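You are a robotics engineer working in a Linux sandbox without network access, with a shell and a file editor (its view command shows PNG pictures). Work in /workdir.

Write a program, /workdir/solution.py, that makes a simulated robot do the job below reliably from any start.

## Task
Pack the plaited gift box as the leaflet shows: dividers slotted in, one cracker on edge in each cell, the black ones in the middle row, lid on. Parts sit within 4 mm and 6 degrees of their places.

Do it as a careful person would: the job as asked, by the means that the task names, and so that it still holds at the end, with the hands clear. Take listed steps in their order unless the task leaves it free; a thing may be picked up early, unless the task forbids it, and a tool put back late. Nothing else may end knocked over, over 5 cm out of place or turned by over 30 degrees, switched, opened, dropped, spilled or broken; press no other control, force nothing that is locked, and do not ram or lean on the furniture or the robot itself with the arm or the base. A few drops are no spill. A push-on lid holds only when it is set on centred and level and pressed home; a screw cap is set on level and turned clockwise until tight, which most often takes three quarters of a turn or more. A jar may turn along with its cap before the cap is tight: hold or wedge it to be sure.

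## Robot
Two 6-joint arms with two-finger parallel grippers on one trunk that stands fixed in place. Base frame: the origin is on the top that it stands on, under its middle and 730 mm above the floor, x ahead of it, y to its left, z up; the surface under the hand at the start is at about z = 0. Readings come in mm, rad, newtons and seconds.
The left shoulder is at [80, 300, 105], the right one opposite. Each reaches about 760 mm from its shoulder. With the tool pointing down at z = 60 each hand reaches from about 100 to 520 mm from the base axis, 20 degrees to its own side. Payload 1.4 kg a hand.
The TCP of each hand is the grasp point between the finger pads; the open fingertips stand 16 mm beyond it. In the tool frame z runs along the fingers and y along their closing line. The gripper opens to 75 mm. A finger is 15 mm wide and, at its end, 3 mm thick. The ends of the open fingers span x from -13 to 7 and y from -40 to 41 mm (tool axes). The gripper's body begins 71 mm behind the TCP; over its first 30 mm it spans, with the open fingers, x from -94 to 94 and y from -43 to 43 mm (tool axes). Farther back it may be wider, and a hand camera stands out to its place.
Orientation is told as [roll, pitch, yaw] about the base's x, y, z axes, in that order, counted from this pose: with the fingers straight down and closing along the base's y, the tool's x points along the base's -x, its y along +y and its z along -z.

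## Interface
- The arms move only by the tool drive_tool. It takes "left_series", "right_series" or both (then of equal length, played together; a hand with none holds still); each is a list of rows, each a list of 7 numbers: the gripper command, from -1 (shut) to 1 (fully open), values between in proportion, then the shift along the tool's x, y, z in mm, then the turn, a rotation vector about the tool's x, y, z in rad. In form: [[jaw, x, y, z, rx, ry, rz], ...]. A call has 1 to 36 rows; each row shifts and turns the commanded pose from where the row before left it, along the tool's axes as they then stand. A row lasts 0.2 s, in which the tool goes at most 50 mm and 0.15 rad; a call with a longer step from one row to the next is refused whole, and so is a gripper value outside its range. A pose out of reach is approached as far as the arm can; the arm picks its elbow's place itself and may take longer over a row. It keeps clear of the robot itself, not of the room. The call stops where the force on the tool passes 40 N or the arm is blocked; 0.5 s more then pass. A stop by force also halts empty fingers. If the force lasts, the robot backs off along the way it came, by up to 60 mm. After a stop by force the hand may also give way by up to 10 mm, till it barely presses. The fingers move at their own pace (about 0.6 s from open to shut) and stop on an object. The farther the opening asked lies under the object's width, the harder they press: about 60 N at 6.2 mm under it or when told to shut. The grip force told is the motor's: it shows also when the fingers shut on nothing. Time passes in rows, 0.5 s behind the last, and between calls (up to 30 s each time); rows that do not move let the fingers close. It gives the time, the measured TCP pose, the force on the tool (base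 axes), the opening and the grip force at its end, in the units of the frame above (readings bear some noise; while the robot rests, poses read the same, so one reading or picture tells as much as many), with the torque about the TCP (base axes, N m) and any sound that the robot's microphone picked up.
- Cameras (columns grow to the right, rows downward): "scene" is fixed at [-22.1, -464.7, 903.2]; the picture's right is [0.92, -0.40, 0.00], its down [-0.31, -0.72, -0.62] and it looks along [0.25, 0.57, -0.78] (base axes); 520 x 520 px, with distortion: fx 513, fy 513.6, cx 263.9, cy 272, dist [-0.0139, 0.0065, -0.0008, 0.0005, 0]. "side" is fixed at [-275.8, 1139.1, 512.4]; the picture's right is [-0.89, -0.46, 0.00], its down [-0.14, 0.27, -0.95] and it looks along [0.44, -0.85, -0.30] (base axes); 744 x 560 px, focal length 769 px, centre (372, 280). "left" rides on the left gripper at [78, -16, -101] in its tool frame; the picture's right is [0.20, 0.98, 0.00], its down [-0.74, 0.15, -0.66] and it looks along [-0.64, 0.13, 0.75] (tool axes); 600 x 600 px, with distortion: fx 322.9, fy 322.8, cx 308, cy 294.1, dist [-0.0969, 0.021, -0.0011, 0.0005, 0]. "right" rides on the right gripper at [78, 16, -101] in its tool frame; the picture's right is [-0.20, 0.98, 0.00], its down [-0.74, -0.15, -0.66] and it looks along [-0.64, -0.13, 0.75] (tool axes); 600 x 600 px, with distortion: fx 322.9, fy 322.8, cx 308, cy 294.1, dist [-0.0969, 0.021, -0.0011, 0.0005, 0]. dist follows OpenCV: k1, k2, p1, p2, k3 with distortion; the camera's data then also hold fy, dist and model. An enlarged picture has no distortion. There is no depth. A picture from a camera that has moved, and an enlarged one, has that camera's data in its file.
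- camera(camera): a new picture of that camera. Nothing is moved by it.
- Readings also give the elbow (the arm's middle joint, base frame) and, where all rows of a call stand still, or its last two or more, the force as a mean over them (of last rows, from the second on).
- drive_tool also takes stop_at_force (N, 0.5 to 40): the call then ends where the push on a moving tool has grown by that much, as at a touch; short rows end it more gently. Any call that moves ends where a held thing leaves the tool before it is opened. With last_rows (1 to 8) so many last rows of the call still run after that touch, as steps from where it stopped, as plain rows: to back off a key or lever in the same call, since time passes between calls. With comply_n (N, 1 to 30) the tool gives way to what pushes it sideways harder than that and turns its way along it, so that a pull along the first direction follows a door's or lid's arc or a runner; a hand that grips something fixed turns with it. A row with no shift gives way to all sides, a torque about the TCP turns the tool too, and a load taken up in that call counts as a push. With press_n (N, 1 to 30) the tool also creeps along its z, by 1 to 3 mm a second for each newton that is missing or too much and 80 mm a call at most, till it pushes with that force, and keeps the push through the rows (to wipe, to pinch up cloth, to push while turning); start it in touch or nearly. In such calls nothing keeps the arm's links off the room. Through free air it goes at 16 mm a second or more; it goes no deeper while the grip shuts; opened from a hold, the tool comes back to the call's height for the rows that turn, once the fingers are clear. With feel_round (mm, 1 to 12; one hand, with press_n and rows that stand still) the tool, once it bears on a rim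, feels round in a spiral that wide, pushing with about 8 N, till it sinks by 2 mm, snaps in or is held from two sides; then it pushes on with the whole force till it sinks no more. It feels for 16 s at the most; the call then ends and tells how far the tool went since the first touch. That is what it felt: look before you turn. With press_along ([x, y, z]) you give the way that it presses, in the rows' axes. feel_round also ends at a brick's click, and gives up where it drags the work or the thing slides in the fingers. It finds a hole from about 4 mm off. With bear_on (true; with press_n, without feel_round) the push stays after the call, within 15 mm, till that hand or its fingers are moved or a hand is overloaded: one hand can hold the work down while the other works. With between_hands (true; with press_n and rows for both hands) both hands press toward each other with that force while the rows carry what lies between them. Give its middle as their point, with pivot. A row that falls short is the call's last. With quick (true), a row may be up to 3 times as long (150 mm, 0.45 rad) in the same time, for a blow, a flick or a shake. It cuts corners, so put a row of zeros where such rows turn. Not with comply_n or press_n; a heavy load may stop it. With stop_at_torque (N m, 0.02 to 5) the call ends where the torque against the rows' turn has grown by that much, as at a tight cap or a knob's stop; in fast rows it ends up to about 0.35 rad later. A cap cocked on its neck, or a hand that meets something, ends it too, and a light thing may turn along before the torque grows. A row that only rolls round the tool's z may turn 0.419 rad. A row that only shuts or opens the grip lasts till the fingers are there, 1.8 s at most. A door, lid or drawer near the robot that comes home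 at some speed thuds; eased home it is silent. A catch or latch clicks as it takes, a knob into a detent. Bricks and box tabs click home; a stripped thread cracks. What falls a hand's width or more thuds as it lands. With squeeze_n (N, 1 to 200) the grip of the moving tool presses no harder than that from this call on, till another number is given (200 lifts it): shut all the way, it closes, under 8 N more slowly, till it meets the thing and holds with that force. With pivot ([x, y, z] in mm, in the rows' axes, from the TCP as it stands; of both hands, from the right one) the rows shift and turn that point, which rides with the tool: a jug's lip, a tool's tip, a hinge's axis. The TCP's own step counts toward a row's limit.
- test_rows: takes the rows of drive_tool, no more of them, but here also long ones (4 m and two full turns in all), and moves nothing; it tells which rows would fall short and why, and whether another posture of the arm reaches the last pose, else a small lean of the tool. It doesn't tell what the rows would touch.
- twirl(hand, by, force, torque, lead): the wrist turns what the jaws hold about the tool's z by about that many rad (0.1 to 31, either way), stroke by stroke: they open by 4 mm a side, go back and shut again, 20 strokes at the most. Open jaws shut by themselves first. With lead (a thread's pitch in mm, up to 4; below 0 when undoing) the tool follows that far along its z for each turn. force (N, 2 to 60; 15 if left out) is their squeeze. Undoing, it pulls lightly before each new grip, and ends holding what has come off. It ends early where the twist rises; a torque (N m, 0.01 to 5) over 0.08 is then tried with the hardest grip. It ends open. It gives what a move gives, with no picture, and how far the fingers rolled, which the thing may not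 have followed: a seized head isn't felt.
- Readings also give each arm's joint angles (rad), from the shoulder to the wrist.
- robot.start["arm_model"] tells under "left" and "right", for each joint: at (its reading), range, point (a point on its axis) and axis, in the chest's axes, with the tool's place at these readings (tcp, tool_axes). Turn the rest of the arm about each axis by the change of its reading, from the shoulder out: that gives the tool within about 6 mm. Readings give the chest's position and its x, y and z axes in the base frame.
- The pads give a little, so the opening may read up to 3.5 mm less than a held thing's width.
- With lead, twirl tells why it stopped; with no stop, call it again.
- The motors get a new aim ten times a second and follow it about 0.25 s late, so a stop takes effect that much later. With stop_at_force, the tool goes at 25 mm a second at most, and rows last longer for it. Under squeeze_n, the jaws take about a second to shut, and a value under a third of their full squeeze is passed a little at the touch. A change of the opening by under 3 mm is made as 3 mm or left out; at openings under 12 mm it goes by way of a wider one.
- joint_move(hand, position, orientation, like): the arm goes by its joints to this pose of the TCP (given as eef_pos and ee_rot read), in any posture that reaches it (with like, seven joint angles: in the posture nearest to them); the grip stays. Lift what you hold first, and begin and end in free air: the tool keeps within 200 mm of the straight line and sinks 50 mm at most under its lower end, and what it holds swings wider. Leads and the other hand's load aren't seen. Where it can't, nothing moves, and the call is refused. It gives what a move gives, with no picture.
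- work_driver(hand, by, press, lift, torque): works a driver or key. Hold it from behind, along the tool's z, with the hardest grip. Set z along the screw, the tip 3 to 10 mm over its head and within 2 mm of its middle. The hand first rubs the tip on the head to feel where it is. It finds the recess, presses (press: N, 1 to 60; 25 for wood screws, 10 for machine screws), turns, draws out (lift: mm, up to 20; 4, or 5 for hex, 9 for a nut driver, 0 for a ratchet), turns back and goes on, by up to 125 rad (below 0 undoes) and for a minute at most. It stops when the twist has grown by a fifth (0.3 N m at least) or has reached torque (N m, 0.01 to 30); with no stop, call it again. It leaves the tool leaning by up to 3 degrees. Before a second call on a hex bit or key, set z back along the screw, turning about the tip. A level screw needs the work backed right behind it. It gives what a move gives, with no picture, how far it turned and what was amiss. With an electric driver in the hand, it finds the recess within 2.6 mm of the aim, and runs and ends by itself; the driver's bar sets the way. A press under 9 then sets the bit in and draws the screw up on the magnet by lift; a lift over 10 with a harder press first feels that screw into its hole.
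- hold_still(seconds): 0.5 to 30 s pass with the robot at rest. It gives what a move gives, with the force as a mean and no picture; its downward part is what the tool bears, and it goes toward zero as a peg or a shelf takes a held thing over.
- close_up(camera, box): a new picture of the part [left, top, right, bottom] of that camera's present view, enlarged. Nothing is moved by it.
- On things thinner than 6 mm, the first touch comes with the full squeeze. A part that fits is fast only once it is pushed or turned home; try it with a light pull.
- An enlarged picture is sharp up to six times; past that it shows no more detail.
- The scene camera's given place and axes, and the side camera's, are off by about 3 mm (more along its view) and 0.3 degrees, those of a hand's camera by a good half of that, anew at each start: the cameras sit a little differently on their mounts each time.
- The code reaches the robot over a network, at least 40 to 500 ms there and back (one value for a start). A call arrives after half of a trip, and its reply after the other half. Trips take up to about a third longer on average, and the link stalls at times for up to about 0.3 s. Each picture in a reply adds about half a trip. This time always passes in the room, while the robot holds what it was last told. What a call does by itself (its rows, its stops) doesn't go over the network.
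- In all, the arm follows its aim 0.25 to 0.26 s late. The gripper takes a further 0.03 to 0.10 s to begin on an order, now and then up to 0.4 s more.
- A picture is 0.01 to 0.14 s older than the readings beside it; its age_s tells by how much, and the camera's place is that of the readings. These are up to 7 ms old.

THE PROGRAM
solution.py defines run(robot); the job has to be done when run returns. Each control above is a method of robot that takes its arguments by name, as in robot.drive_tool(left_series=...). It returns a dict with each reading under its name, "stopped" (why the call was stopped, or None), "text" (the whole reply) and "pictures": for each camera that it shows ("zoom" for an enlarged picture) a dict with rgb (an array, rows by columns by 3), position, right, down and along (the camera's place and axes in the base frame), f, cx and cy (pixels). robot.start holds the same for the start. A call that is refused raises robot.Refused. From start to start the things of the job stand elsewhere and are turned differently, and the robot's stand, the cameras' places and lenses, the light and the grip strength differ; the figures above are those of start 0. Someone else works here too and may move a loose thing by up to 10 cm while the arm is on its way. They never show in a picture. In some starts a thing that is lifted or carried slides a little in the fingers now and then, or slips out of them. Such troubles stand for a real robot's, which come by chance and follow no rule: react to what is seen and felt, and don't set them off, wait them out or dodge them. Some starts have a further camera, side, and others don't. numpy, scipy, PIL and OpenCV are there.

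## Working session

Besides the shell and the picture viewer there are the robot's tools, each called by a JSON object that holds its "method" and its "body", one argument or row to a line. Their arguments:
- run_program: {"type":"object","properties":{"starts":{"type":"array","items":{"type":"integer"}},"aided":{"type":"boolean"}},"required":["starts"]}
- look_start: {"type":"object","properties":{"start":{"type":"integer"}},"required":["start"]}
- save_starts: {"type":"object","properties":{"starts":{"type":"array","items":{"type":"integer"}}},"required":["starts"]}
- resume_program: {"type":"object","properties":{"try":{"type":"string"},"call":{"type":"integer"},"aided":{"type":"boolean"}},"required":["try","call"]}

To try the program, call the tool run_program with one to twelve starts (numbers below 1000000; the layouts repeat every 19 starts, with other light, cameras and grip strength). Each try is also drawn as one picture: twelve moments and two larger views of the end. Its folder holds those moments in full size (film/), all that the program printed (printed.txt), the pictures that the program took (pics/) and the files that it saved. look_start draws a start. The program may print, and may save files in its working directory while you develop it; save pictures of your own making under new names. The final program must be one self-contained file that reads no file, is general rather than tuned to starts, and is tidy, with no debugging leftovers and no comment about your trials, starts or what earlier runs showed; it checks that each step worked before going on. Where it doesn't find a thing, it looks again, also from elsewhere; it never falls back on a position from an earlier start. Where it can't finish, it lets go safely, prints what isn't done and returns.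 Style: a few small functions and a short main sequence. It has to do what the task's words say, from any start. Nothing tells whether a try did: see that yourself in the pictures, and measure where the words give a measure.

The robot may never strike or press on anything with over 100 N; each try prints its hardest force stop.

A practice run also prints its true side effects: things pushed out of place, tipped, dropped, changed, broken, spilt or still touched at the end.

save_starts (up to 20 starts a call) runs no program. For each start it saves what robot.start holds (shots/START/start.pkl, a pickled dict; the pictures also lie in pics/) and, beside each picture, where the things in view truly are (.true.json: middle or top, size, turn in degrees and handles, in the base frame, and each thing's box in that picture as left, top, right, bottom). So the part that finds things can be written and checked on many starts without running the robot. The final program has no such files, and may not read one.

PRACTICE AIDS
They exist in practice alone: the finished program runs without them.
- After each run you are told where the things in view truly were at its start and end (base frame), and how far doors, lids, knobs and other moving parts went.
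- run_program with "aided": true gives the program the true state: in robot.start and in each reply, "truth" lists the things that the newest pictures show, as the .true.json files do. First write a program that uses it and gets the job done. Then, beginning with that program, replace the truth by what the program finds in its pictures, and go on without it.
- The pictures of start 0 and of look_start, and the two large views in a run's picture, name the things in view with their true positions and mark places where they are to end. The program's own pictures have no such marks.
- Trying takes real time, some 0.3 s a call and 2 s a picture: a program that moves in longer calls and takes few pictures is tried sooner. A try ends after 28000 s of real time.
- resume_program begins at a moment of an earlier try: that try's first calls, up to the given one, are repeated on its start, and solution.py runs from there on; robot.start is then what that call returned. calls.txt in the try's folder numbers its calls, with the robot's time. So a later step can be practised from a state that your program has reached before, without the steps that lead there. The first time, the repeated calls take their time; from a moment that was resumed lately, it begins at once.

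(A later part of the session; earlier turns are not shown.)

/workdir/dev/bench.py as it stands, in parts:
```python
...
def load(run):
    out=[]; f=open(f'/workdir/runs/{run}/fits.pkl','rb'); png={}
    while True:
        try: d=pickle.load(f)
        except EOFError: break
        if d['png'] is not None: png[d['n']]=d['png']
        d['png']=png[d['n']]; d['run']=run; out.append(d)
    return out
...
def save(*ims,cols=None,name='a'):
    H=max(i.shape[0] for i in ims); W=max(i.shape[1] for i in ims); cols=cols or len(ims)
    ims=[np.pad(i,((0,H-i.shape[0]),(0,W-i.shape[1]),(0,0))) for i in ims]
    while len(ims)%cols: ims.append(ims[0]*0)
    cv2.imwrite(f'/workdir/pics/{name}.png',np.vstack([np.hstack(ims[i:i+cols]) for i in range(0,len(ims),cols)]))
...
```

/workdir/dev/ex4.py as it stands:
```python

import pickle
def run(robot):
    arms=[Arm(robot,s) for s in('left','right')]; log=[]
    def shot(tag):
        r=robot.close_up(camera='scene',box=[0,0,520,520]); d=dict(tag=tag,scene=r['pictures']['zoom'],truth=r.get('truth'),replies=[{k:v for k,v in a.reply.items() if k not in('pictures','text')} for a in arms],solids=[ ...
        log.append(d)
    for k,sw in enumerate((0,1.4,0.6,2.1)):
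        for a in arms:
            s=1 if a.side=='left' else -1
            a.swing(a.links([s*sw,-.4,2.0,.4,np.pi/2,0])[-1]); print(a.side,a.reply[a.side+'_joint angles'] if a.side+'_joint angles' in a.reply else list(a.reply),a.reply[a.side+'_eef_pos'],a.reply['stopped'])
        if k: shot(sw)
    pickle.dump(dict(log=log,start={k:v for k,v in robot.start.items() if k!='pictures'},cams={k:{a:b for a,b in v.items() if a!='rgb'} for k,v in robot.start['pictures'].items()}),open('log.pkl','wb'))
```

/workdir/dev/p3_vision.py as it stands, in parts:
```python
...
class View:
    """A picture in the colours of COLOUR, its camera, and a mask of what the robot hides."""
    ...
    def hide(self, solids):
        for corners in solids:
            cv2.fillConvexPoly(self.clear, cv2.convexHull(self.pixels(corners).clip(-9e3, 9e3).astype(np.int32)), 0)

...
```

{"method": "run_program", "body": {
  "starts": [1007,1008,1009,1010,1011,1012,1013,1014,1015,1016,1017,1018],
  "aided": true
}}

```text
start 1007: the program ran to its end; ended at 26 s after 11 calls; force stops 0; side effects: none; picture: runs/007_start1007/film.png
truly, at the start (base frame, mm): plaited lid middle [433.0, -148.0, 36.0], turned -78.0 degrees; long cream divider middle [449.0, 294.0, 27.0], turned -95.0 degrees; long cream divider middle [487.0, 290.0, 27.0], turned -95.0 degrees; short brown divider middle [411.0, 297.0, 27.0], turned -95.0 degrees; black fried cracker middle [149.0, 237.0, 38.0], turned -73.0 degrees; yellow fried cracker middle [202.0, 254.0, 38.0], turned -73.0 degrees; pink fried cracker middle [255.0, 271.0, 38.0], turned -73.0 degrees; pink fried cracker middle [134.0, -159.0, 38.0], turned -60.0 degrees; black fried cracker middle [183.0, -131.0, 38.0], turned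 -60.0 degrees; yellow fried cracker middle [231.0, -102.0, 38.0], turned -60.0 degrees; slotted block middle [449.0, 294.0, 9.0], turned -95.0 degrees; orange crank wheel middle [308.0, 445.0, 23.0], turned -90.0 degrees; cooling stand middle [202.0, 254.0, 17.0], turned -73.0 degrees; clear lid middle [445.0, 490.0, 13.0], turned -90.0 degrees; plaited gift box middle [290.0, 70.0, 32.0], turned -90.0 degrees; white gear middle [320.0, 540.0, 6.0], turned -90.0 degrees
truly, at the end (base frame, mm): plaited lid middle [433.0, -148.0, 36.0], turned -78.0 degrees; long cream divider middle [449.0, 294.0, 27.0], turned -95.0 degrees; long cream divider middle [487.0, 290.0, 27.0], turned -95.0 degrees; short brown divider middle [411.0, 297.0, 27.0], turned -95.0 degrees; black fried cracker middle [149.0, 237.0, 38.0], turned -73.0 degrees; yellow fried cracker middle [202.0, 254.0, 38.0], turned -73.0 degrees; pink fried cracker middle [255.0, 271.0, 38.0], turned -73.0 degrees; pink fried cracker middle [134.0, -159.0, 38.0], turned -60.0 degrees; black fried cracker middle [183.0, -131.0, 38.0], turned -60.0 degrees; yellow fried cracker middle [231.0, -102.0, 38.0], turned -60.0 degrees
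left [-0.003, -0.394, 0.0, 1.991, 0.408, 1.566, -0.002] [424.4, 300.6, 261.5] None
right [0.0, -0.4, 0.0, 1.998, 0.403, 1.567, 0.0] [423.6, -299.6, 261.1] None
left [-1.407, -0.41, 0.0, 2.004, 0.407, 1.562, -0.002] [120.3, 656.1, 261.8] None
right [-1.4, -0.412, 0.0, 2.009, 0.398, 1.574, -0.002] [121.0, -656.6, 261.6] None
left [-0.609, -0.384, 0.0, 1.998, 0.387, 1.567, -0.003] [362.2, 510.7, 258.6] None
right [-0.613, -0.393, 0.0, 1.997, 0.4, 1.564, 0.003] [359.7, -509.0, 260.3] None
left [-2.107, -0.405, 0.0, 2.011, 0.398, 1.553, -0.002] [-122.4, 613.2, 258.3] None
right [-2.086, -0.407, 0.0, 2.002, 0.398, 1.576, 0.005] [-119.6, -615.9, 262.3] None

start 1008: the program ran to its end; ended at 27 s after 11 calls; force stops 0; side effects: none; picture: runs/007_start1008/film.png
truly, at the start (base frame, mm): plaited lid middle [448.0, -90.0, 36.0], turned -80.0 degrees; long cream divider middle [439.0, 143.0, 27.0], turned -94.0 degrees; long cream divider middle [477.0, 141.0, 27.0], turned -94.0 degrees; short brown divider middle [401.0, 145.0, 27.0], turned -94.0 degrees; black fried cracker middle [176.0, 124.0, 38.0], turned -53.0 degrees; yellow fried cracker middle [221.0, 158.0, 38.0], turned -53.0 degrees; pink fried cracker middle [266.0, 191.0, 38.0], turned -53.0 degrees; pink fried cracker middle [190.0, -185.0, 38.0], turned -116.0 degrees; black fried cracker middle [240.0, -210.0, 38.0], turned -116.0 degrees; yellow fried cracker middle [290.0, -235.0, 38.0], turned -116.0 degrees; orange crank wheel middle [308.0, 345.0, 23.0], turned -90.0 degrees; clear lid middle [445.0, 390.0, 13.0], turned -90.0 degrees; slotted block middle [439.0, 143.0, 9.0], turned -94.0 degrees; white gear middle [320.0, 440.0, 6.0], turned -90.0 degrees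; cooling stand middle [240.0, -210.0, 17.0], turned -116.0 degrees; brass bush middle [235.0, 370.0, 5.0], turned -90.0 degrees
truly, at the end (base frame, mm): plaited lid middle [448.0, -90.0, 36.0], turned -80.0 degrees; long cream divider middle [439.0, 143.0, 27.0], turned -94.0 degrees; long cream divider middle [477.0, 141.0, 27.0], turned -94.0 degrees; short brown divider middle [401.0, 145.0, 27.0], turned -94.0 degrees; black fried cracker middle [176.0, 124.0, 38.0], turned -53.0 degrees; yellow fried cracker middle [221.0, 158.0, 38.0], turned -53.0 degrees; pink fried cracker middle [266.0, 191.0, 38.0], turned -53.0 degrees; pink fried cracker middle [190.0, -185.0, 38.0], turned -116.0 degrees; black fried cracker middle [240.0, -210.0, 38.0], turned -116.0 degrees; yellow fried cracker middle [290.0, -235.0, 38.0], turned -116.0 degrees
left [0.002, -0.398, 0.0, 1.997, 0.405, 1.567, 0.003] [424.0, 298.8, 260.8] None
right [0.0, -0.401, 0.0, 2.002, 0.403, 1.573, 0.002] [423.3, -300.1, 259.8] None
left [-1.405, -0.398, 0.0, 2.0, 0.391, 1.567, 0.003] [121.2, 660.3, 262.1] None
right [-1.388, -0.4, 0.0, 2.0, 0.405, 1.576, 0.002] [125.0, -657.6, 259.2] None
left [-0.593, -0.41, 0.0, 2.009, 0.407, 1.578, 0.003] [358.3, 502.6, 259.1] None
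right [-0.607, -0.4, 0.0, 1.997, 0.391, 1.571, 0.0] [360.3, -508.7, 264.1] None
left [-2.087, -0.4, 0.0, 2.005, 0.391, 1.578, 0.009] [-120.7, 616.8, 260.5] None
right [-2.103, -0.401, 0.0, 1.995, 0.398, 1.56, -0.009] [-123.9, -614.8, 264.3] None

start 1009: the program ran to its end; ended at 32 s after 11 calls; force stops 0; side effects: none; picture: runs/007_start1009/film.png
truly, at the start (base frame, mm): plaited lid middle [457.0, -212.0, 36.0], turned -92.0 degrees; long cream divider middle [461.0, 15.0, 27.0], turned -84.0 degrees; long cream divider middle [499.0, 19.0, 27.0], turned -84.0 degrees; short brown divider middle [423.0, 11.0, 27.0], turned -84.0 degrees; black fried cracker middle [239.0, 162.0, 38.0], turned -104.0 degrees; yellow fried cracker middle [293.0, 148.0, 38.0], turned -104.0 degrees; pink fried cracker middle [348.0, 135.0, 38.0], turned -104.0 degrees; pink fried cracker middle [225.0, -293.0, 38.0], turned -71.0 degrees; black fried cracker middle [278.0, -276.0, 38.0], turned -71.0 degrees; yellow fried cracker middle [332.0, -258.0, 38.0], turned -71.0 degrees; clear lid middle [445.0, 340.0, 13.0], turned -90.0 degrees; orange crank wheel middle [308.0, 295.0, 23.0], turned -90.0 degrees; white gear middle [320.0, 390.0, 6.0], turned -90.0 degrees; cooling stand middle [278.0, -276.0, 17.0], turned -71.0 degrees; brass bush middle [235.0, 320.0, 5.0], turned -90.0 degrees; cooling stand middle [293.0, 148.0, 17.0], turned -104.0 degrees
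truly, at the end (base frame, mm): plaited lid middle [457.0, -212.0, 36.0], turned -92.0 degrees; long cream divider middle [461.0, 15.0, 27.0], turned -84.0 degrees; long cream divider middle [499.0, 19.0, 27.0], turned -84.0 degrees; short brown divider middle [423.0, 11.0, 27.0], turned -84.0 degrees; black fried cracker middle [239.0, 162.0, 38.0], turned -104.0 degrees; yellow fried cracker middle [293.0, 148.0, 38.0], turned -104.0 degrees; pink fried cracker middle [348.0, 135.0, 38.0], turned -104.0 degrees; pink fried cracker middle [225.0, -293.0, 38.0], turned -71.0 degrees; black fried cracker middle [278.0, -276.0, 38.0], turned -71.0 degrees; yellow fried cracker middle [332.0, -258.0, 38.0], turned -71.0 degrees
left [0.002, -0.394, 0.0, 1.988, 0.417, 1.573, 0.002] [423.8, 299.4, 261.6] None
right [0.0, -0.398, 0.0, 1.998, 0.403, 1.571, 0.002] [423.9, -300.2, 259.9] None
left [-1.398, -0.398, 0.0, 2.009, 0.386, 1.571, 0.002] [122.8, 660.2, 259.1] None
right [-1.393, -0.4, 0.0, 2.007, 0.394, 1.567, 0.003] [125.2, -658.4, 259.1] None
left [-0.597, -0.415, 0.0, 2.014, 0.398, 1.58, 0.01] [357.7, 503.6, 260.2] None
right [-0.609, -0.403, 0.0, 1.997, 0.408, 1.574, 0.002] [357.0, -508.0, 261.6] None
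left [-2.094, -0.379, 0.0, 1.983, 0.398, 1.573, 0.002] [-124.9, 619.7, 261.4] None
right [-2.08, -0.398, 0.0, 2.005, 0.386, 1.576, 0.009] [-119.2, -618.8, 260.5] None

start 1010: the program ran to its end; ended at 26 s after 11 calls; force stops 0; side effects: none; picture: runs/007_start1010/film.png
truly, at the start (base frame, mm): plaited lid middle [450.0, -299.0, 36.0], turned 100.0 degrees; long cream divider middle [464.0, 75.0, 27.0], turned -98.0 degrees; long cream divider middle [501.0, 70.0, 27.0], turned -98.0 degrees; short brown divider middle [426.0, 80.0, 27.0], turned -98.0 degrees; black fried cracker middle [134.0, 79.0, 38.0], turned -60.0 degrees; yellow fried cracker middle [183.0, 106.0, 38.0], turned -60.0 degrees; pink fried cracker middle [231.0, 134.0, 38.0], turned -60.0 degrees; pink fried cracker middle [198.0, -308.0, 38.0], turned -110.0 degrees; black fried cracker middle [251.0, -327.0, 38.0], turned -110.0 degrees; yellow fried cracker middle [304.0, -346.0, 38.0], turned -110.0 degrees; clear lid middle [445.0, 340.0, 13.0], turned -90.0 degrees; orange crank wheel middle [308.0, 295.0, 23.0], turned -90.0 degrees; white gear middle [320.0, 390.0, 6.0], turned -90.0 degrees; cooling stand middle [251.0, -327.0, 17.0], turned -110.0 degrees; brass bush middle [235.0, 320.0, 5.0], turned -90.0 degrees; red rubber pad middle [245.0, 395.0, 5.0], turned -90.0 degrees
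truly, at the end (base frame, mm): plaited lid middle [450.0, -299.0, 36.0], turned 100.0 degrees; long cream divider middle [464.0, 75.0, 27.0], turned -98.0 degrees; long cream divider middle [501.0, 70.0, 27.0], turned -98.0 degrees; short brown divider middle [426.0, 80.0, 27.0], turned -98.0 degrees; black fried cracker middle [134.0, 79.0, 38.0], turned -60.0 degrees; yellow fried cracker middle [183.0, 106.0, 38.0], turned -60.0 degrees; pink fried cracker middle [231.0, 134.0, 38.0], turned -60.0 degrees; pink fried cracker middle [198.0, -308.0, 38.0], turned -110.0 degrees; black fried cracker middle [251.0, -327.0, 38.0], turned -110.0 degrees; yellow fried cracker middle [304.0, -346.0, 38.0], turned -110.0 degrees; spinner base middle [295.0, 611.0, 77.0], turned -90.0 degrees
left [0.002, -0.398, 0.0, 1.995, 0.405, 1.569, 0.0] [424.0, 298.9, 261.3] None
right [0.005, -0.394, 0.0, 1.997, 0.403, 1.574, 0.002] [424.7, -298.5, 260.4] None
left [-1.408, -0.389, 0.0, 2.0, 0.389, 1.562, 0.003] [121.1, 662.0, 259.0] None
right [-1.403, -0.396, 0.0, 2.0, 0.403, 1.566, 0.002] [121.5, -659.1, 259.2] None
left [-0.585, -0.412, 0.0, 1.997, 0.417, 1.593, 0.01] [358.3, 501.4, 263.1] None
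right [-0.602, -0.398, 0.0, 2.0, 0.393, 1.571, -0.003] [360.8, -506.9, 261.3] None
left [-2.08, -0.396, 0.0, 2.012, 0.375, 1.573, 0.005] [-119.0, 620.0, 259.5] None
right [-2.1, -0.408, 0.0, 2.009, 0.4, 1.562, -0.002] [-121.6, -613.2, 259.9] None

start 1011: the program ran to its end; ended at 31 s after 11 calls; force stops 0; side effects: none; picture: runs/007_start1011/film.png
truly, at the start (base frame, mm): plaited lid middle [468.0, -190.0, 36.0], turned -91.0 degrees; long cream divider middle [449.0, 171.0, 27.0], turned -76.0 degrees; long cream divider middle [486.0, 180.0, 27.0], turned -76.0 degrees; short brown divider middle [412.0, 162.0, 27.0], turned -76.0 degrees; black fried cracker middle [146.0, 217.0, 38.0], turned -103.0 degrees; yellow fried cracker middle [201.0, 205.0, 38.0], turned -103.0 degrees; pink fried cracker middle [256.0, 192.0, 38.0], turned -103.0 degrees; pink fried cracker middle [249.0, -229.0, 38.0], turned -71.0 degrees; black fried cracker middle [302.0, -211.0, 38.0], turned -71.0 degrees; yellow fried cracker middle [355.0, -193.0, 38.0], turned -71.0 degrees; cooling stand middle [302.0, -211.0, 17.0], turned -71.0 degrees; orange crank wheel middle [308.0, 395.0, 23.0], turned -90.0 degrees; slotted block middle [449.0, 171.0, 9.0], turned -76.0 degrees; clear lid middle [445.0, 440.0, 13.0], turned -90.0 degrees; brass bush middle [235.0, 420.0, 5.0], turned -90.0 degrees; white gear middle [320.0, 490.0, 6.0], turned -90.0 degrees
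truly, at the end (base frame, mm): plaited lid middle [468.0, -190.0, 36.0], turned -91.0 degrees; long cream divider middle [449.0, 171.0, 27.0], turned -76.0 degrees; long cream divider middle [486.0, 180.0, 27.0], turned -76.0 degrees; short brown divider middle [412.0, 162.0, 27.0], turned -76.0 degrees; black fried cracker middle [146.0, 217.0, 38.0], turned -103.0 degrees; yellow fried cracker middle [201.0, 205.0, 38.0], turned -103.0 degrees; pink fried cracker middle [256.0, 192.0, 38.0], turned -103.0 degrees; pink fried cracker middle [249.0, -229.0, 38.0], turned -71.0 degrees; black fried cracker middle [302.0, -211.0, 38.0], turned -71.0 degrees; yellow fried cracker middle [355.0, -193.0, 38.0], turned -71.0 degrees
left [0.002, -0.391, 0.0, 1.991, 0.41, 1.573, -0.003] [425.0, 299.7, 260.5] None
right [0.0, -0.398, 0.0, 1.998, 0.401, 1.569, 0.002] [424.3, -299.9, 260.7] None
left [-1.403, -0.408, 0.0, 2.012, 0.394, 1.571, 0.005] [120.8, 657.4, 259.3] None
right [-1.401, -0.408, 0.0, 2.0, 0.403, 1.574, 0.005] [120.6, -657.2, 262.6] None
left [-0.606, -0.4, 0.0, 2.009, 0.393, 1.562, 0.003] [360.5, 506.1, 258.8] None
right [-0.59, -0.403, 0.0, 2.007, 0.398, 1.578, 0.003] [361.3, -502.9, 259.3] None
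left [-2.1, -0.398, 0.0, 1.986, 0.41, 1.564, -0.005] [-122.7, 615.0, 264.1] None
right [-2.096, -0.389, 0.0, 1.984, 0.403, 1.571, 0.002] [-124.0, -617.3, 263.6] None

start 1012: the program ran to its end; ended at 30 s after 11 calls; force stops 0; side effects: none; picture: runs/007_start1012/film.png
truly, at the start (base frame, mm): plaited lid middle [436.0, -359.0, 36.0], turned -91.0 degrees; long cream divider middle [463.0, 155.0, 27.0], turned -96.0 degrees; long cream divider middle [501.0, 151.0, 27.0], turned -96.0 degrees; short brown divider middle [425.0, 159.0, 27.0], turned -96.0 degrees; black fried cracker middle [162.0, 143.0, 38.0], turned -115.0 degrees; yellow fried cracker middle [212.0, 119.0, 38.0], turned -115.0 degrees; pink fried cracker middle [263.0, 95.0, 38.0], turned -115.0 degrees; pink fried cracker middle [199.0, -292.0, 38.0], turned -95.0 degrees; black fried cracker middle [255.0, -297.0, 38.0], turned -95.0 degrees; yellow fried cracker middle [311.0, -302.0, 38.0], turned -95.0 degrees; clear lid middle [445.0, 340.0, 13.0], turned -90.0 degrees; orange crank wheel middle [308.0, 295.0, 23.0], turned -90.0 degrees; white gear middle [320.0, 390.0, 6.0], turned -90.0 degrees; cooling stand middle [255.0, -297.0, 17.0], turned -95.0 degrees; slotted block middle [463.0, 155.0, 9.0], turned -96.0 degrees; brass bush middle [235.0, 320.0, 5.0], turned -90.0 degrees
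truly, at the end (base frame, mm): plaited lid middle [436.0, -359.0, 36.0], turned -91.0 degrees; long cream divider middle [463.0, 155.0, 27.0], turned -96.0 degrees; long cream divider middle [501.0, 151.0, 27.0], turned -96.0 degrees; short brown divider middle [425.0, 159.0, 27.0], turned -96.0 degrees; black fried cracker middle [162.0, 143.0, 38.0], turned -115.0 degrees; yellow fried cracker middle [212.0, 119.0, 38.0], turned -115.0 degrees; pink fried cracker middle [263.0, 95.0, 38.0], turned -115.0 degrees; pink fried cracker middle [199.0, -292.0, 38.0], turned -95.0 degrees; black fried cracker middle [255.0, -297.0, 38.0], turned -95.0 degrees; yellow fried cracker middle [311.0, -302.0, 38.0], turned -95.0 degrees
left [0.002, -0.389, 0.0, 1.984, 0.412, 1.571, 0.002] [425.4, 299.1, 261.7] None
right [-0.003, -0.393, 0.0, 1.988, 0.412, 1.564, 0.0] [424.6, -300.4, 261.1] None
left [-1.401, -0.401, 0.0, 2.014, 0.391, 1.566, 0.005] [122.4, 658.6, 257.2] None
right [-1.405, -0.414, 0.0, 2.018, 0.389, 1.562, 0.002] [120.9, -656.8, 260.1] None
left [-0.616, -0.4, 0.0, 1.998, 0.401, 1.56, -0.003] [358.0, 509.3, 261.9] None
right [-0.597, -0.398, 0.0, 1.998, 0.405, 1.574, 0.002] [360.4, -505.0, 260.1] None
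left [-2.086, -0.407, 0.0, 2.014, 0.398, 1.569, 0.005] [-117.9, 615.4, 257.6] None
right [-2.089, -0.394, 0.0, 2.004, 0.394, 1.578, 0.01] [-121.8, -617.0, 259.0] None

start 1013: the program ran to its end; ended at 27 s after 11 calls; force stops 0; side effects: none; picture: runs/007_start1013/film.png
truly, at the start (base frame, mm): plaited lid middle [431.0, -603.0, 36.0], turned -64.0 degrees; long cream divider middle [453.0, -160.0, 27.0], turned -121.0 degrees; long cream divider middle [486.0, -179.0, 27.0], turned -121.0 degrees; short brown divider middle [421.0, -140.0, 27.0], turned -121.0 degrees; black fried cracker middle [166.0, -141.0, 38.0], turned -97.0 degrees; yellow fried cracker middle [222.0, -148.0, 38.0], turned -97.0 degrees; pink fried cracker middle [277.0, -155.0, 38.0], turned -97.0 degrees; pink fried cracker middle [165.0, -576.0, 38.0], turned -121.0 degrees; black fried cracker middle [213.0, -605.0, 38.0], turned -121.0 degrees; yellow fried cracker middle [261.0, -633.0, 38.0], turned -121.0 degrees; blue gear bridge middle [405.0, 311.0, 19.0], turned -90.0 degrees; spinner base middle [295.0, 311.0, 77.0], turned -90.0 degrees; green axle cap middle [480.0, 240.0, 9.0], turned -90.0 degrees; plaited gift box middle [290.0, -380.0, 32.0], turned -90.0 degrees; small yellow gear middle [485.0, 170.0, 12.0], turned -90.0 degrees; slotted block middle [453.0, -160.0, 9.0], turned -121.0 degrees
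truly, at the end (base frame, mm): plaited lid middle [431.0, -603.0, 36.0], turned -64.0 degrees; long cream divider middle [453.0, -160.0, 27.0], turned -121.0 degrees; long cream divider middle [486.0, -179.0, 27.0], turned -121.0 degrees; short brown divider middle [421.0, -140.0, 27.0], turned -121.0 degrees; black fried cracker middle [166.0, -141.0, 38.0], turned -97.0 degrees; yellow fried cracker middle [222.0, -148.0, 38.0], turned -97.0 degrees; pink fried cracker middle [277.0, -155.0, 38.0], turned -97.0 degrees; pink fried cracker middle [165.0, -576.0, 38.0], turned -121.0 degrees; black fried cracker middle [213.0, -605.0, 38.0], turned -121.0 degrees; yellow fried cracker middle [261.0, -633.0, 38.0], turned -121.0 degrees; cooling stand middle [213.0, -605.0, 17.0], turned -121.0 degrees
left [-0.005, -0.391, 0.0, 1.993, 0.407, 1.564, -0.002] [425.3, 300.8, 260.1] None
right [0.003, -0.394, 0.0, 1.995, 0.407, 1.571, -0.002] [424.3, -298.7, 260.0] None
left [-1.398, -0.412, 0.0, 2.012, 0.398, 1.567, 0.0] [122.8, 655.8, 259.8] None
right [-1.403, -0.405, 0.0, 2.009, 0.396, 1.569, 0.003] [121.1, -657.6, 259.3] None
left [-0.613, -0.403, 0.0, 2.004, 0.398, 1.567, 0.007] [357.8, 508.1, 260.8] None
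right [-0.609, -0.4, 0.0, 1.993, 0.405, 1.566, 0.003] [359.2, -507.3, 262.8] None
left [-2.096, -0.393, 0.0, 1.995, 0.391, 1.569, 0.002] [-123.6, 617.9, 262.5] None
right [-2.094, -0.396, 0.0, 2.005, 0.382, 1.566, 0.002] [-122.5, -617.5, 261.2] None

start 1014: the program ran to its end; ended at 29 s after 11 calls; force stops 0; side effects: none; picture: runs/007_start1014/film.png
truly, at the start (base frame, mm): plaited lid middle [461.0, -299.0, 36.0], turned -87.0 degrees; long cream divider middle [441.0, 134.0, 27.0], turned -79.0 degrees; long cream divider middle [478.0, 141.0, 27.0], turned -79.0 degrees; short brown divider middle [404.0, 127.0, 27.0], turned -79.0 degrees; black fried cracker middle [182.0, 162.0, 38.0], turned -96.0 degrees; yellow fried cracker middle [237.0, 156.0, 38.0], turned -96.0 degrees; pink fried cracker middle [293.0, 150.0, 38.0], turned -96.0 degrees; pink fried cracker middle [233.0, -325.0, 38.0], turned -57.0 degrees; black fried cracker middle [280.0, -294.0, 38.0], turned -57.0 degrees; yellow fried cracker middle [327.0, -263.0, 38.0], turned -57.0 degrees; clear lid middle [445.0, 340.0, 13.0], turned -90.0 degrees; orange crank wheel middle [308.0, 295.0, 23.0], turned -90.0 degrees; cooling stand middle [280.0, -294.0, 17.0], turned -57.0 degrees; white gear middle [320.0, 390.0, 6.0], turned -90.0 degrees; brass bush middle [235.0, 320.0, 5.0], turned -90.0 degrees; slotted block middle [441.0, 134.0, 9.0], turned -79.0 degrees
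truly, at the end (base frame, mm): plaited lid middle [461.0, -299.0, 36.0], turned -87.0 degrees; long cream divider middle [441.0, 134.0, 27.0], turned -79.0 degrees; long cream divider middle [478.0, 141.0, 27.0], turned -79.0 degrees; short brown divider middle [404.0, 127.0, 27.0], turned -79.0 degrees; black fried cracker middle [182.0, 162.0, 38.0], turned -96.0 degrees; yellow fried cracker middle [237.0, 156.0, 38.0], turned -96.0 degrees; pink fried cracker middle [293.0, 150.0, 38.0], turned -96.0 degrees; pink fried cracker middle [233.0, -325.0, 38.0], turned -57.0 degrees; black fried cracker middle [280.0, -294.0, 38.0], turned -57.0 degrees; yellow fried cracker middle [327.0, -263.0, 38.0], turned -57.0 degrees
left [-0.003, -0.398, 0.0, 2.0, 0.4, 1.566, 0.002] [424.6, 300.3, 260.4] None
right [0.0, -0.396, 0.0, 1.995, 0.408, 1.573, 0.0] [424.0, -300.1, 260.6] None
left [-1.403, -0.408, 0.0, 2.004, 0.396, 1.566, -0.002] [121.6, 658.1, 263.4] None
right [-1.407, -0.41, 0.0, 2.014, 0.394, 1.559, 0.002] [121.2, -656.6, 258.8] None
left [-0.606, -0.396, 0.0, 2.007, 0.398, 1.571, 0.003] [359.7, 507.1, 257.4] None
right [-0.606, -0.396, 0.0, 2.005, 0.394, 1.571, -0.003] [360.1, -507.7, 257.9] None
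left [-2.094, -0.408, 0.0, 2.002, 0.403, 1.569, 0.003] [-120.7, 613.9, 262.3] None
right [-2.096, -0.398, 0.0, 1.998, 0.398, 1.571, 0.007] [-122.5, -615.7, 261.4] None

start 1015: the program ran to its end; ended at 32 s after 11 calls; force stops 0; side effects: none; picture: runs/007_start1015/film.png
truly, at the start (base frame, mm): plaited lid middle [446.0, -130.0, 36.0], turned -93.0 degrees; long cream divider middle [449.0, 124.0, 27.0], turned -101.0 degrees; long cream divider middle [486.0, 116.0, 27.0], turned -101.0 degrees; short brown divider middle [411.0, 131.0, 27.0], turned -101.0 degrees; black fried cracker middle [232.0, 200.0, 38.0], turned -122.0 degrees; yellow fried cracker middle [280.0, 170.0, 38.0], turned -122.0 degrees; pink fried cracker middle [327.0, 140.0, 38.0], turned -122.0 degrees; pink fried cracker middle [204.0, -206.0, 38.0], turned -106.0 degrees; black fried cracker middle [258.0, -221.0, 38.0], turned -106.0 degrees; yellow fried cracker middle [312.0, -237.0, 38.0], turned -106.0 degrees; orange crank wheel middle [308.0, 345.0, 23.0], turned -90.0 degrees; clear lid middle [445.0, 390.0, 13.0], turned -90.0 degrees; cooling stand middle [258.0, -221.0, 17.0], turned -106.0 degrees; white gear middle [320.0, 440.0, 6.0], turned -90.0 degrees; cooling stand middle [280.0, 170.0, 17.0], turned -122.0 degrees; slotted block middle [449.0, 124.0, 9.0], turned -101.0 degrees
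truly, at the end (base frame, mm): plaited lid middle [446.0, -130.0, 36.0], turned -93.0 degrees; long cream divider middle [449.0, 124.0, 27.0], turned -101.0 degrees; long cream divider middle [486.0, 116.0, 27.0], turned -101.0 degrees; short brown divider middle [411.0, 131.0, 27.0], turned -101.0 degrees; black fried cracker middle [232.0, 200.0, 38.0], turned -122.0 degrees; yellow fried cracker middle [280.0, 170.0, 38.0], turned -122.0 degrees; pink fried cracker middle [327.0, 140.0, 38.0], turned -122.0 degrees; pink fried cracker middle [204.0, -206.0, 38.0], turned -106.0 degrees; black fried cracker middle [258.0, -221.0, 38.0], turned -106.0 degrees; yellow fried cracker middle [312.0, -237.0, 38.0], turned -106.0 degrees
left [0.002, -0.389, 0.0, 1.993, 0.405, 1.573, 0.0] [425.3, 299.3, 259.5] None
right [-0.002, -0.396, 0.0, 1.995, 0.405, 1.567, -0.003] [424.2, -300.1, 261.4] None
left [-1.41, -0.4, 0.0, 2.005, 0.393, 1.555, 0.0] [121.0, 659.5, 260.3] None
right [-1.403, -0.41, 0.0, 2.009, 0.398, 1.567, 0.0] [121.2, -656.9, 260.6] None
left [-0.607, -0.403, 0.0, 2.004, 0.403, 1.573, 0.005] [358.0, 506.8, 259.3] None
right [-0.606, -0.4, 0.0, 2.007, 0.391, 1.56, 0.005] [361.1, -506.2, 259.6] None
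left [-2.086, -0.398, 0.0, 2.002, 0.391, 1.578, 0.007] [-120.5, 618.0, 261.1] None
right [-2.1, -0.407, 0.0, 1.993, 0.412, 1.569, -0.002] [-122.6, -612.5, 263.6] None

start 1016: the program ran to its end; ended at 28 s after 11 calls; force stops 0; side effects: none; picture: runs/007_start1016/film.png
truly, at the start (base frame, mm): plaited lid middle [442.0, -306.0, 36.0], turned -97.0 degrees; long cream divider middle [453.0, 121.0, 27.0], turned -88.0 degrees; long cream divider middle [491.0, 122.0, 27.0], turned -88.0 degrees; short brown divider middle [415.0, 119.0, 27.0], turned -88.0 degrees; black fried cracker middle [134.0, 72.0, 38.0], turned -81.0 degrees; yellow fried cracker middle [190.0, 80.0, 38.0], turned -81.0 degrees; pink fried cracker middle [245.0, 89.0, 38.0], turned -81.0 degrees; pink fried cracker middle [220.0, -317.0, 38.0], turned -66.0 degrees; black fried cracker middle [271.0, -294.0, 38.0], turned -66.0 degrees; yellow fried cracker middle [322.0, -271.0, 38.0], turned -66.0 degrees; clear lid middle [445.0, 340.0, 13.0], turned -90.0 degrees; orange crank wheel middle [308.0, 295.0, 23.0], turned -90.0 degrees; white gear middle [320.0, 390.0, 6.0], turned -90.0 degrees; cooling stand middle [271.0, -294.0, 17.0], turned -66.0 degrees; brass bush middle [235.0, 320.0, 5.0], turned -90.0 degrees; slotted block middle [453.0, 121.0, 9.0], turned -88.0 degrees
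truly, at the end (base frame, mm): plaited lid middle [442.0, -306.0, 36.0], turned -97.0 degrees; long cream divider middle [453.0, 121.0, 27.0], turned -88.0 degrees; long cream divider middle [491.0, 122.0, 27.0], turned -88.0 degrees; short brown divider middle [415.0, 119.0, 27.0], turned -88.0 degrees; black fried cracker middle [134.0, 72.0, 38.0], turned -81.0 degrees; yellow fried cracker middle [190.0, 80.0, 38.0], turned -81.0 degrees; pink fried cracker middle [245.0, 89.0, 38.0], turned -81.0 degrees; pink fried cracker middle [220.0, -317.0, 38.0], turned -66.0 degrees; black fried cracker middle [271.0, -294.0, 38.0], turned -66.0 degrees; yellow fried cracker middle [322.0, -271.0, 38.0], turned -66.0 degrees
left [0.003, -0.407, 0.0, 2.004, 0.405, 1.573, 0.002] [421.9, 299.1, 260.5] None
right [-0.005, -0.401, 0.0, 1.998, 0.403, 1.564, -0.003] [423.8, -300.8, 261.2] None
left [-1.4, -0.401, 0.0, 2.009, 0.396, 1.566, 0.0] [122.5, 658.0, 258.1] None
right [-1.389, -0.405, 0.0, 2.016, 0.389, 1.581, 0.005] [124.1, -657.4, 257.8] None
left [-0.597, -0.389, 0.0, 1.995, 0.396, 1.585, 0.005] [362.1, 508.1, 260.7] None
right [-0.6, -0.408, 0.0, 2.009, 0.403, 1.571, 0.005] [358.7, -504.1, 259.7] None
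left [-2.08, -0.394, 0.0, 1.997, 0.394, 1.578, 0.005] [-119.5, 618.7, 261.3] None
right [-2.091, -0.405, 0.0, 1.99, 0.407, 1.573, 0.007] [-120.4, -615.1, 266.0] None

start 1017: the program ran to its end; ended at 27 s after 11 calls; force stops 0; side effects: none; picture: runs/007_start1017/film.png
truly, at the start (base frame, mm): plaited lid middle [446.0, -217.0, 36.0], turned -96.0 degrees; long cream divider middle [459.0, 114.0, 27.0], turned -80.0 degrees; long cream divider middle [496.0, 121.0, 27.0], turned -80.0 degrees; short brown divider middle [421.0, 108.0, 27.0], turned -80.0 degrees; black fried cracker middle [139.0, 152.0, 38.0], turned -58.0 degrees; yellow fried cracker middle [186.0, 182.0, 38.0], turned -58.0 degrees; pink fried cracker middle [234.0, 212.0, 38.0], turned -58.0 degrees; pink fried cracker middle [180.0, -187.0, 38.0], turned -120.0 degrees; black fried cracker middle [229.0, -215.0, 38.0], turned -120.0 degrees; yellow fried cracker middle [277.0, -243.0, 38.0], turned -120.0 degrees; orange crank wheel middle [308.0, 345.0, 23.0], turned -90.0 degrees; clear lid middle [445.0, 390.0, 13.0], turned -90.0 degrees; white gear middle [320.0, 440.0, 6.0], turned -90.0 degrees; brass bush middle [235.0, 370.0, 5.0], turned -90.0 degrees; cooling stand middle [229.0, -215.0, 17.0], turned -120.0 degrees; slotted block middle [459.0, 114.0, 9.0], turned -80.0 degrees
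truly, at the end (base frame, mm): plaited lid middle [446.0, -217.0, 36.0], turned -96.0 degrees; long cream divider middle [459.0, 114.0, 27.0], turned -80.0 degrees; long cream divider middle [496.0, 121.0, 27.0], turned -80.0 degrees; short brown divider middle [421.0, 108.0, 27.0], turned -80.0 degrees; black fried cracker middle [139.0, 152.0, 38.0], turned -58.0 degrees; yellow fried cracker middle [186.0, 182.0, 38.0], turned -58.0 degrees; pink fried cracker middle [234.0, 212.0, 38.0], turned -58.0 degrees; pink fried cracker middle [180.0, -187.0, 38.0], turned -120.0 degrees; black fried cracker middle [229.0, -215.0, 38.0], turned -120.0 degrees; yellow fried cracker middle [277.0, -243.0, 38.0], turned -120.0 degrees
left [-0.002, -0.398, 0.0, 1.995, 0.41, 1.567, 0.0] [423.7, 299.8, 260.8] None
right [0.002, -0.393, 0.0, 1.997, 0.4, 1.571, 0.002] [425.7, -299.3, 259.8] None
left [-1.4, -0.407, 0.0, 2.019, 0.391, 1.576, 0.007] [121.0, 657.4, 256.8] None
right [-1.4, -0.407, 0.0, 2.004, 0.396, 1.573, 0.003] [121.9, -658.1, 262.6] None
left [-0.599, -0.405, 0.0, 2.0, 0.401, 1.573, 0.0] [359.4, 504.9, 262.1] None
right [-0.614, -0.403, 0.0, 2.002, 0.403, 1.564, 0.005] [357.5, -508.0, 260.3] None
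left [-2.1, -0.403, 0.0, 1.986, 0.412, 1.566, -0.002] [-122.4, 613.7, 265.8] None
right [-2.087, -0.403, 0.0, 1.993, 0.396, 1.569, 0.0] [-120.1, -617.1, 265.5] None

start 1018: the program ran to its end; ended at 26 s after 11 calls; force stops 0; side effects: none; picture: runs/007_start1018/film.png
truly, at the start (base frame, mm): plaited lid middle [472.0, -98.0, 36.0], turned -91.0 degrees; long cream divider middle [451.0, 209.0, 27.0], turned -100.0 degrees; long cream divider middle [489.0, 203.0, 27.0], turned -100.0 degrees; short brown divider middle [414.0, 216.0, 27.0], turned -100.0 degrees; black fried cracker middle [127.0, 131.0, 38.0], turned -68.0 degrees; yellow fried cracker middle [179.0, 152.0, 38.0], turned -68.0 degrees; pink fried cracker middle [231.0, 173.0, 38.0], turned -68.0 degrees; pink fried cracker middle [246.0, -217.0, 38.0], turned -97.0 degrees; black fried cracker middle [302.0, -224.0, 38.0], turned -97.0 degrees; yellow fried cracker middle [358.0, -230.0, 38.0], turned -97.0 degrees; orange crank wheel middle [308.0, 345.0, 23.0], turned -90.0 degrees; slotted block middle [451.0, 209.0, 9.0], turned -100.0 degrees; clear lid middle [445.0, 390.0, 13.0], turned -90.0 degrees; cooling stand middle [302.0, -224.0, 17.0], turned -97.0 degrees; white gear middle [320.0, 440.0, 6.0], turned -90.0 degrees; brass bush middle [235.0, 370.0, 5.0], turned -90.0 degrees
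truly, at the end (base frame, mm): plaited lid middle [472.0, -98.0, 36.0], turned -91.0 degrees; long cream divider middle [451.0, 209.0, 27.0], turned -100.0 degrees; long cream divider middle [489.0, 203.0, 27.0], turned -100.0 degrees; short brown divider middle [414.0, 216.0, 27.0], turned -100.0 degrees; black fried cracker middle [127.0, 131.0, 38.0], turned -68.0 degrees; yellow fried cracker middle [179.0, 152.0, 38.0], turned -68.0 degrees; pink fried cracker middle [231.0, 173.0, 38.0], turned -68.0 degrees; pink fried cracker middle [246.0, -217.0, 38.0], turned -97.0 degrees; black fried cracker middle [302.0, -224.0, 38.0], turned -97.0 degrees; yellow fried cracker middle [358.0, -230.0, 38.0], turned -97.0 degrees
left [-0.002, -0.396, 0.0, 1.99, 0.41, 1.569, 0.002] [423.9, 299.9, 261.9] None
right [-0.007, -0.401, 0.0, 1.997, 0.405, 1.56, -0.002] [423.3, -301.1, 261.9] None
left [-1.396, -0.4, 0.0, 2.011, 0.386, 1.567, 0.002] [124.0, 659.6, 258.9] None
right [-1.405, -0.417, 0.0, 2.014, 0.394, 1.564, -0.003] [120.3, -655.7, 261.9] None
left [-0.602, -0.401, 0.0, 2.0, 0.403, 1.573, 0.009] [359.3, 506.0, 260.4] None
right [-0.606, -0.387, 0.0, 2.002, 0.387, 1.564, 0.003] [363.1, -508.1, 258.9] None
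left [-2.101, -0.405, 0.0, 2.002, 0.396, 1.566, 0.007] [-123.4, 614.3, 262.2] None
right [-2.089, -0.405, 0.0, 1.99, 0.415, 1.58, 0.003] [-120.5, -613.7, 264.4] None
```

```bash
cd /workdir/dev; sed -i 's/; print(a.side.*$//' ex4.py; cat p1_geom.py p2_models.py p3_vision.py p4_arm.py ex4.py > ../solution.py; python3 - <<'E'
from bench import *
ims=[]
for s in range(1007,1015):
    L=pickle.load(open(f'/workdir/runs/007_start{s}/log.pkl','rb'))['log']
    for d in L:
        v=View(d['scene']); v.hide(d['solids']); im=d['scene']['rgb'][:,:,::-1].copy(); im[cv2.morphologyEx(v.clear,cv2.MORPH_GRADIENT,np.ones((2,2),np.uint8))>0]=(0,0,255); ims.append(cv2.resize(im,(330,330),interpolation=cv2.INTER_AREA))
print(d['scene']['rgb'].shape,{k:v for k,v in d['scene'].items() if k!='rgb'})
save(*ims,cols=6)
E
```

```text
(520, 520, 3) {'position': array([ -66.1, -591.3,  873.7]), 'right': array([ 0.86, -0.51,  0.  ]), 'down': array([-0.39, -0.65, -0.65]), 'along': array([ 0.33,  0.56, -0.76]), 'f': 466.5, 'cx': 264.1, 'cy': 271.5, 'age_s': 0.066}
```

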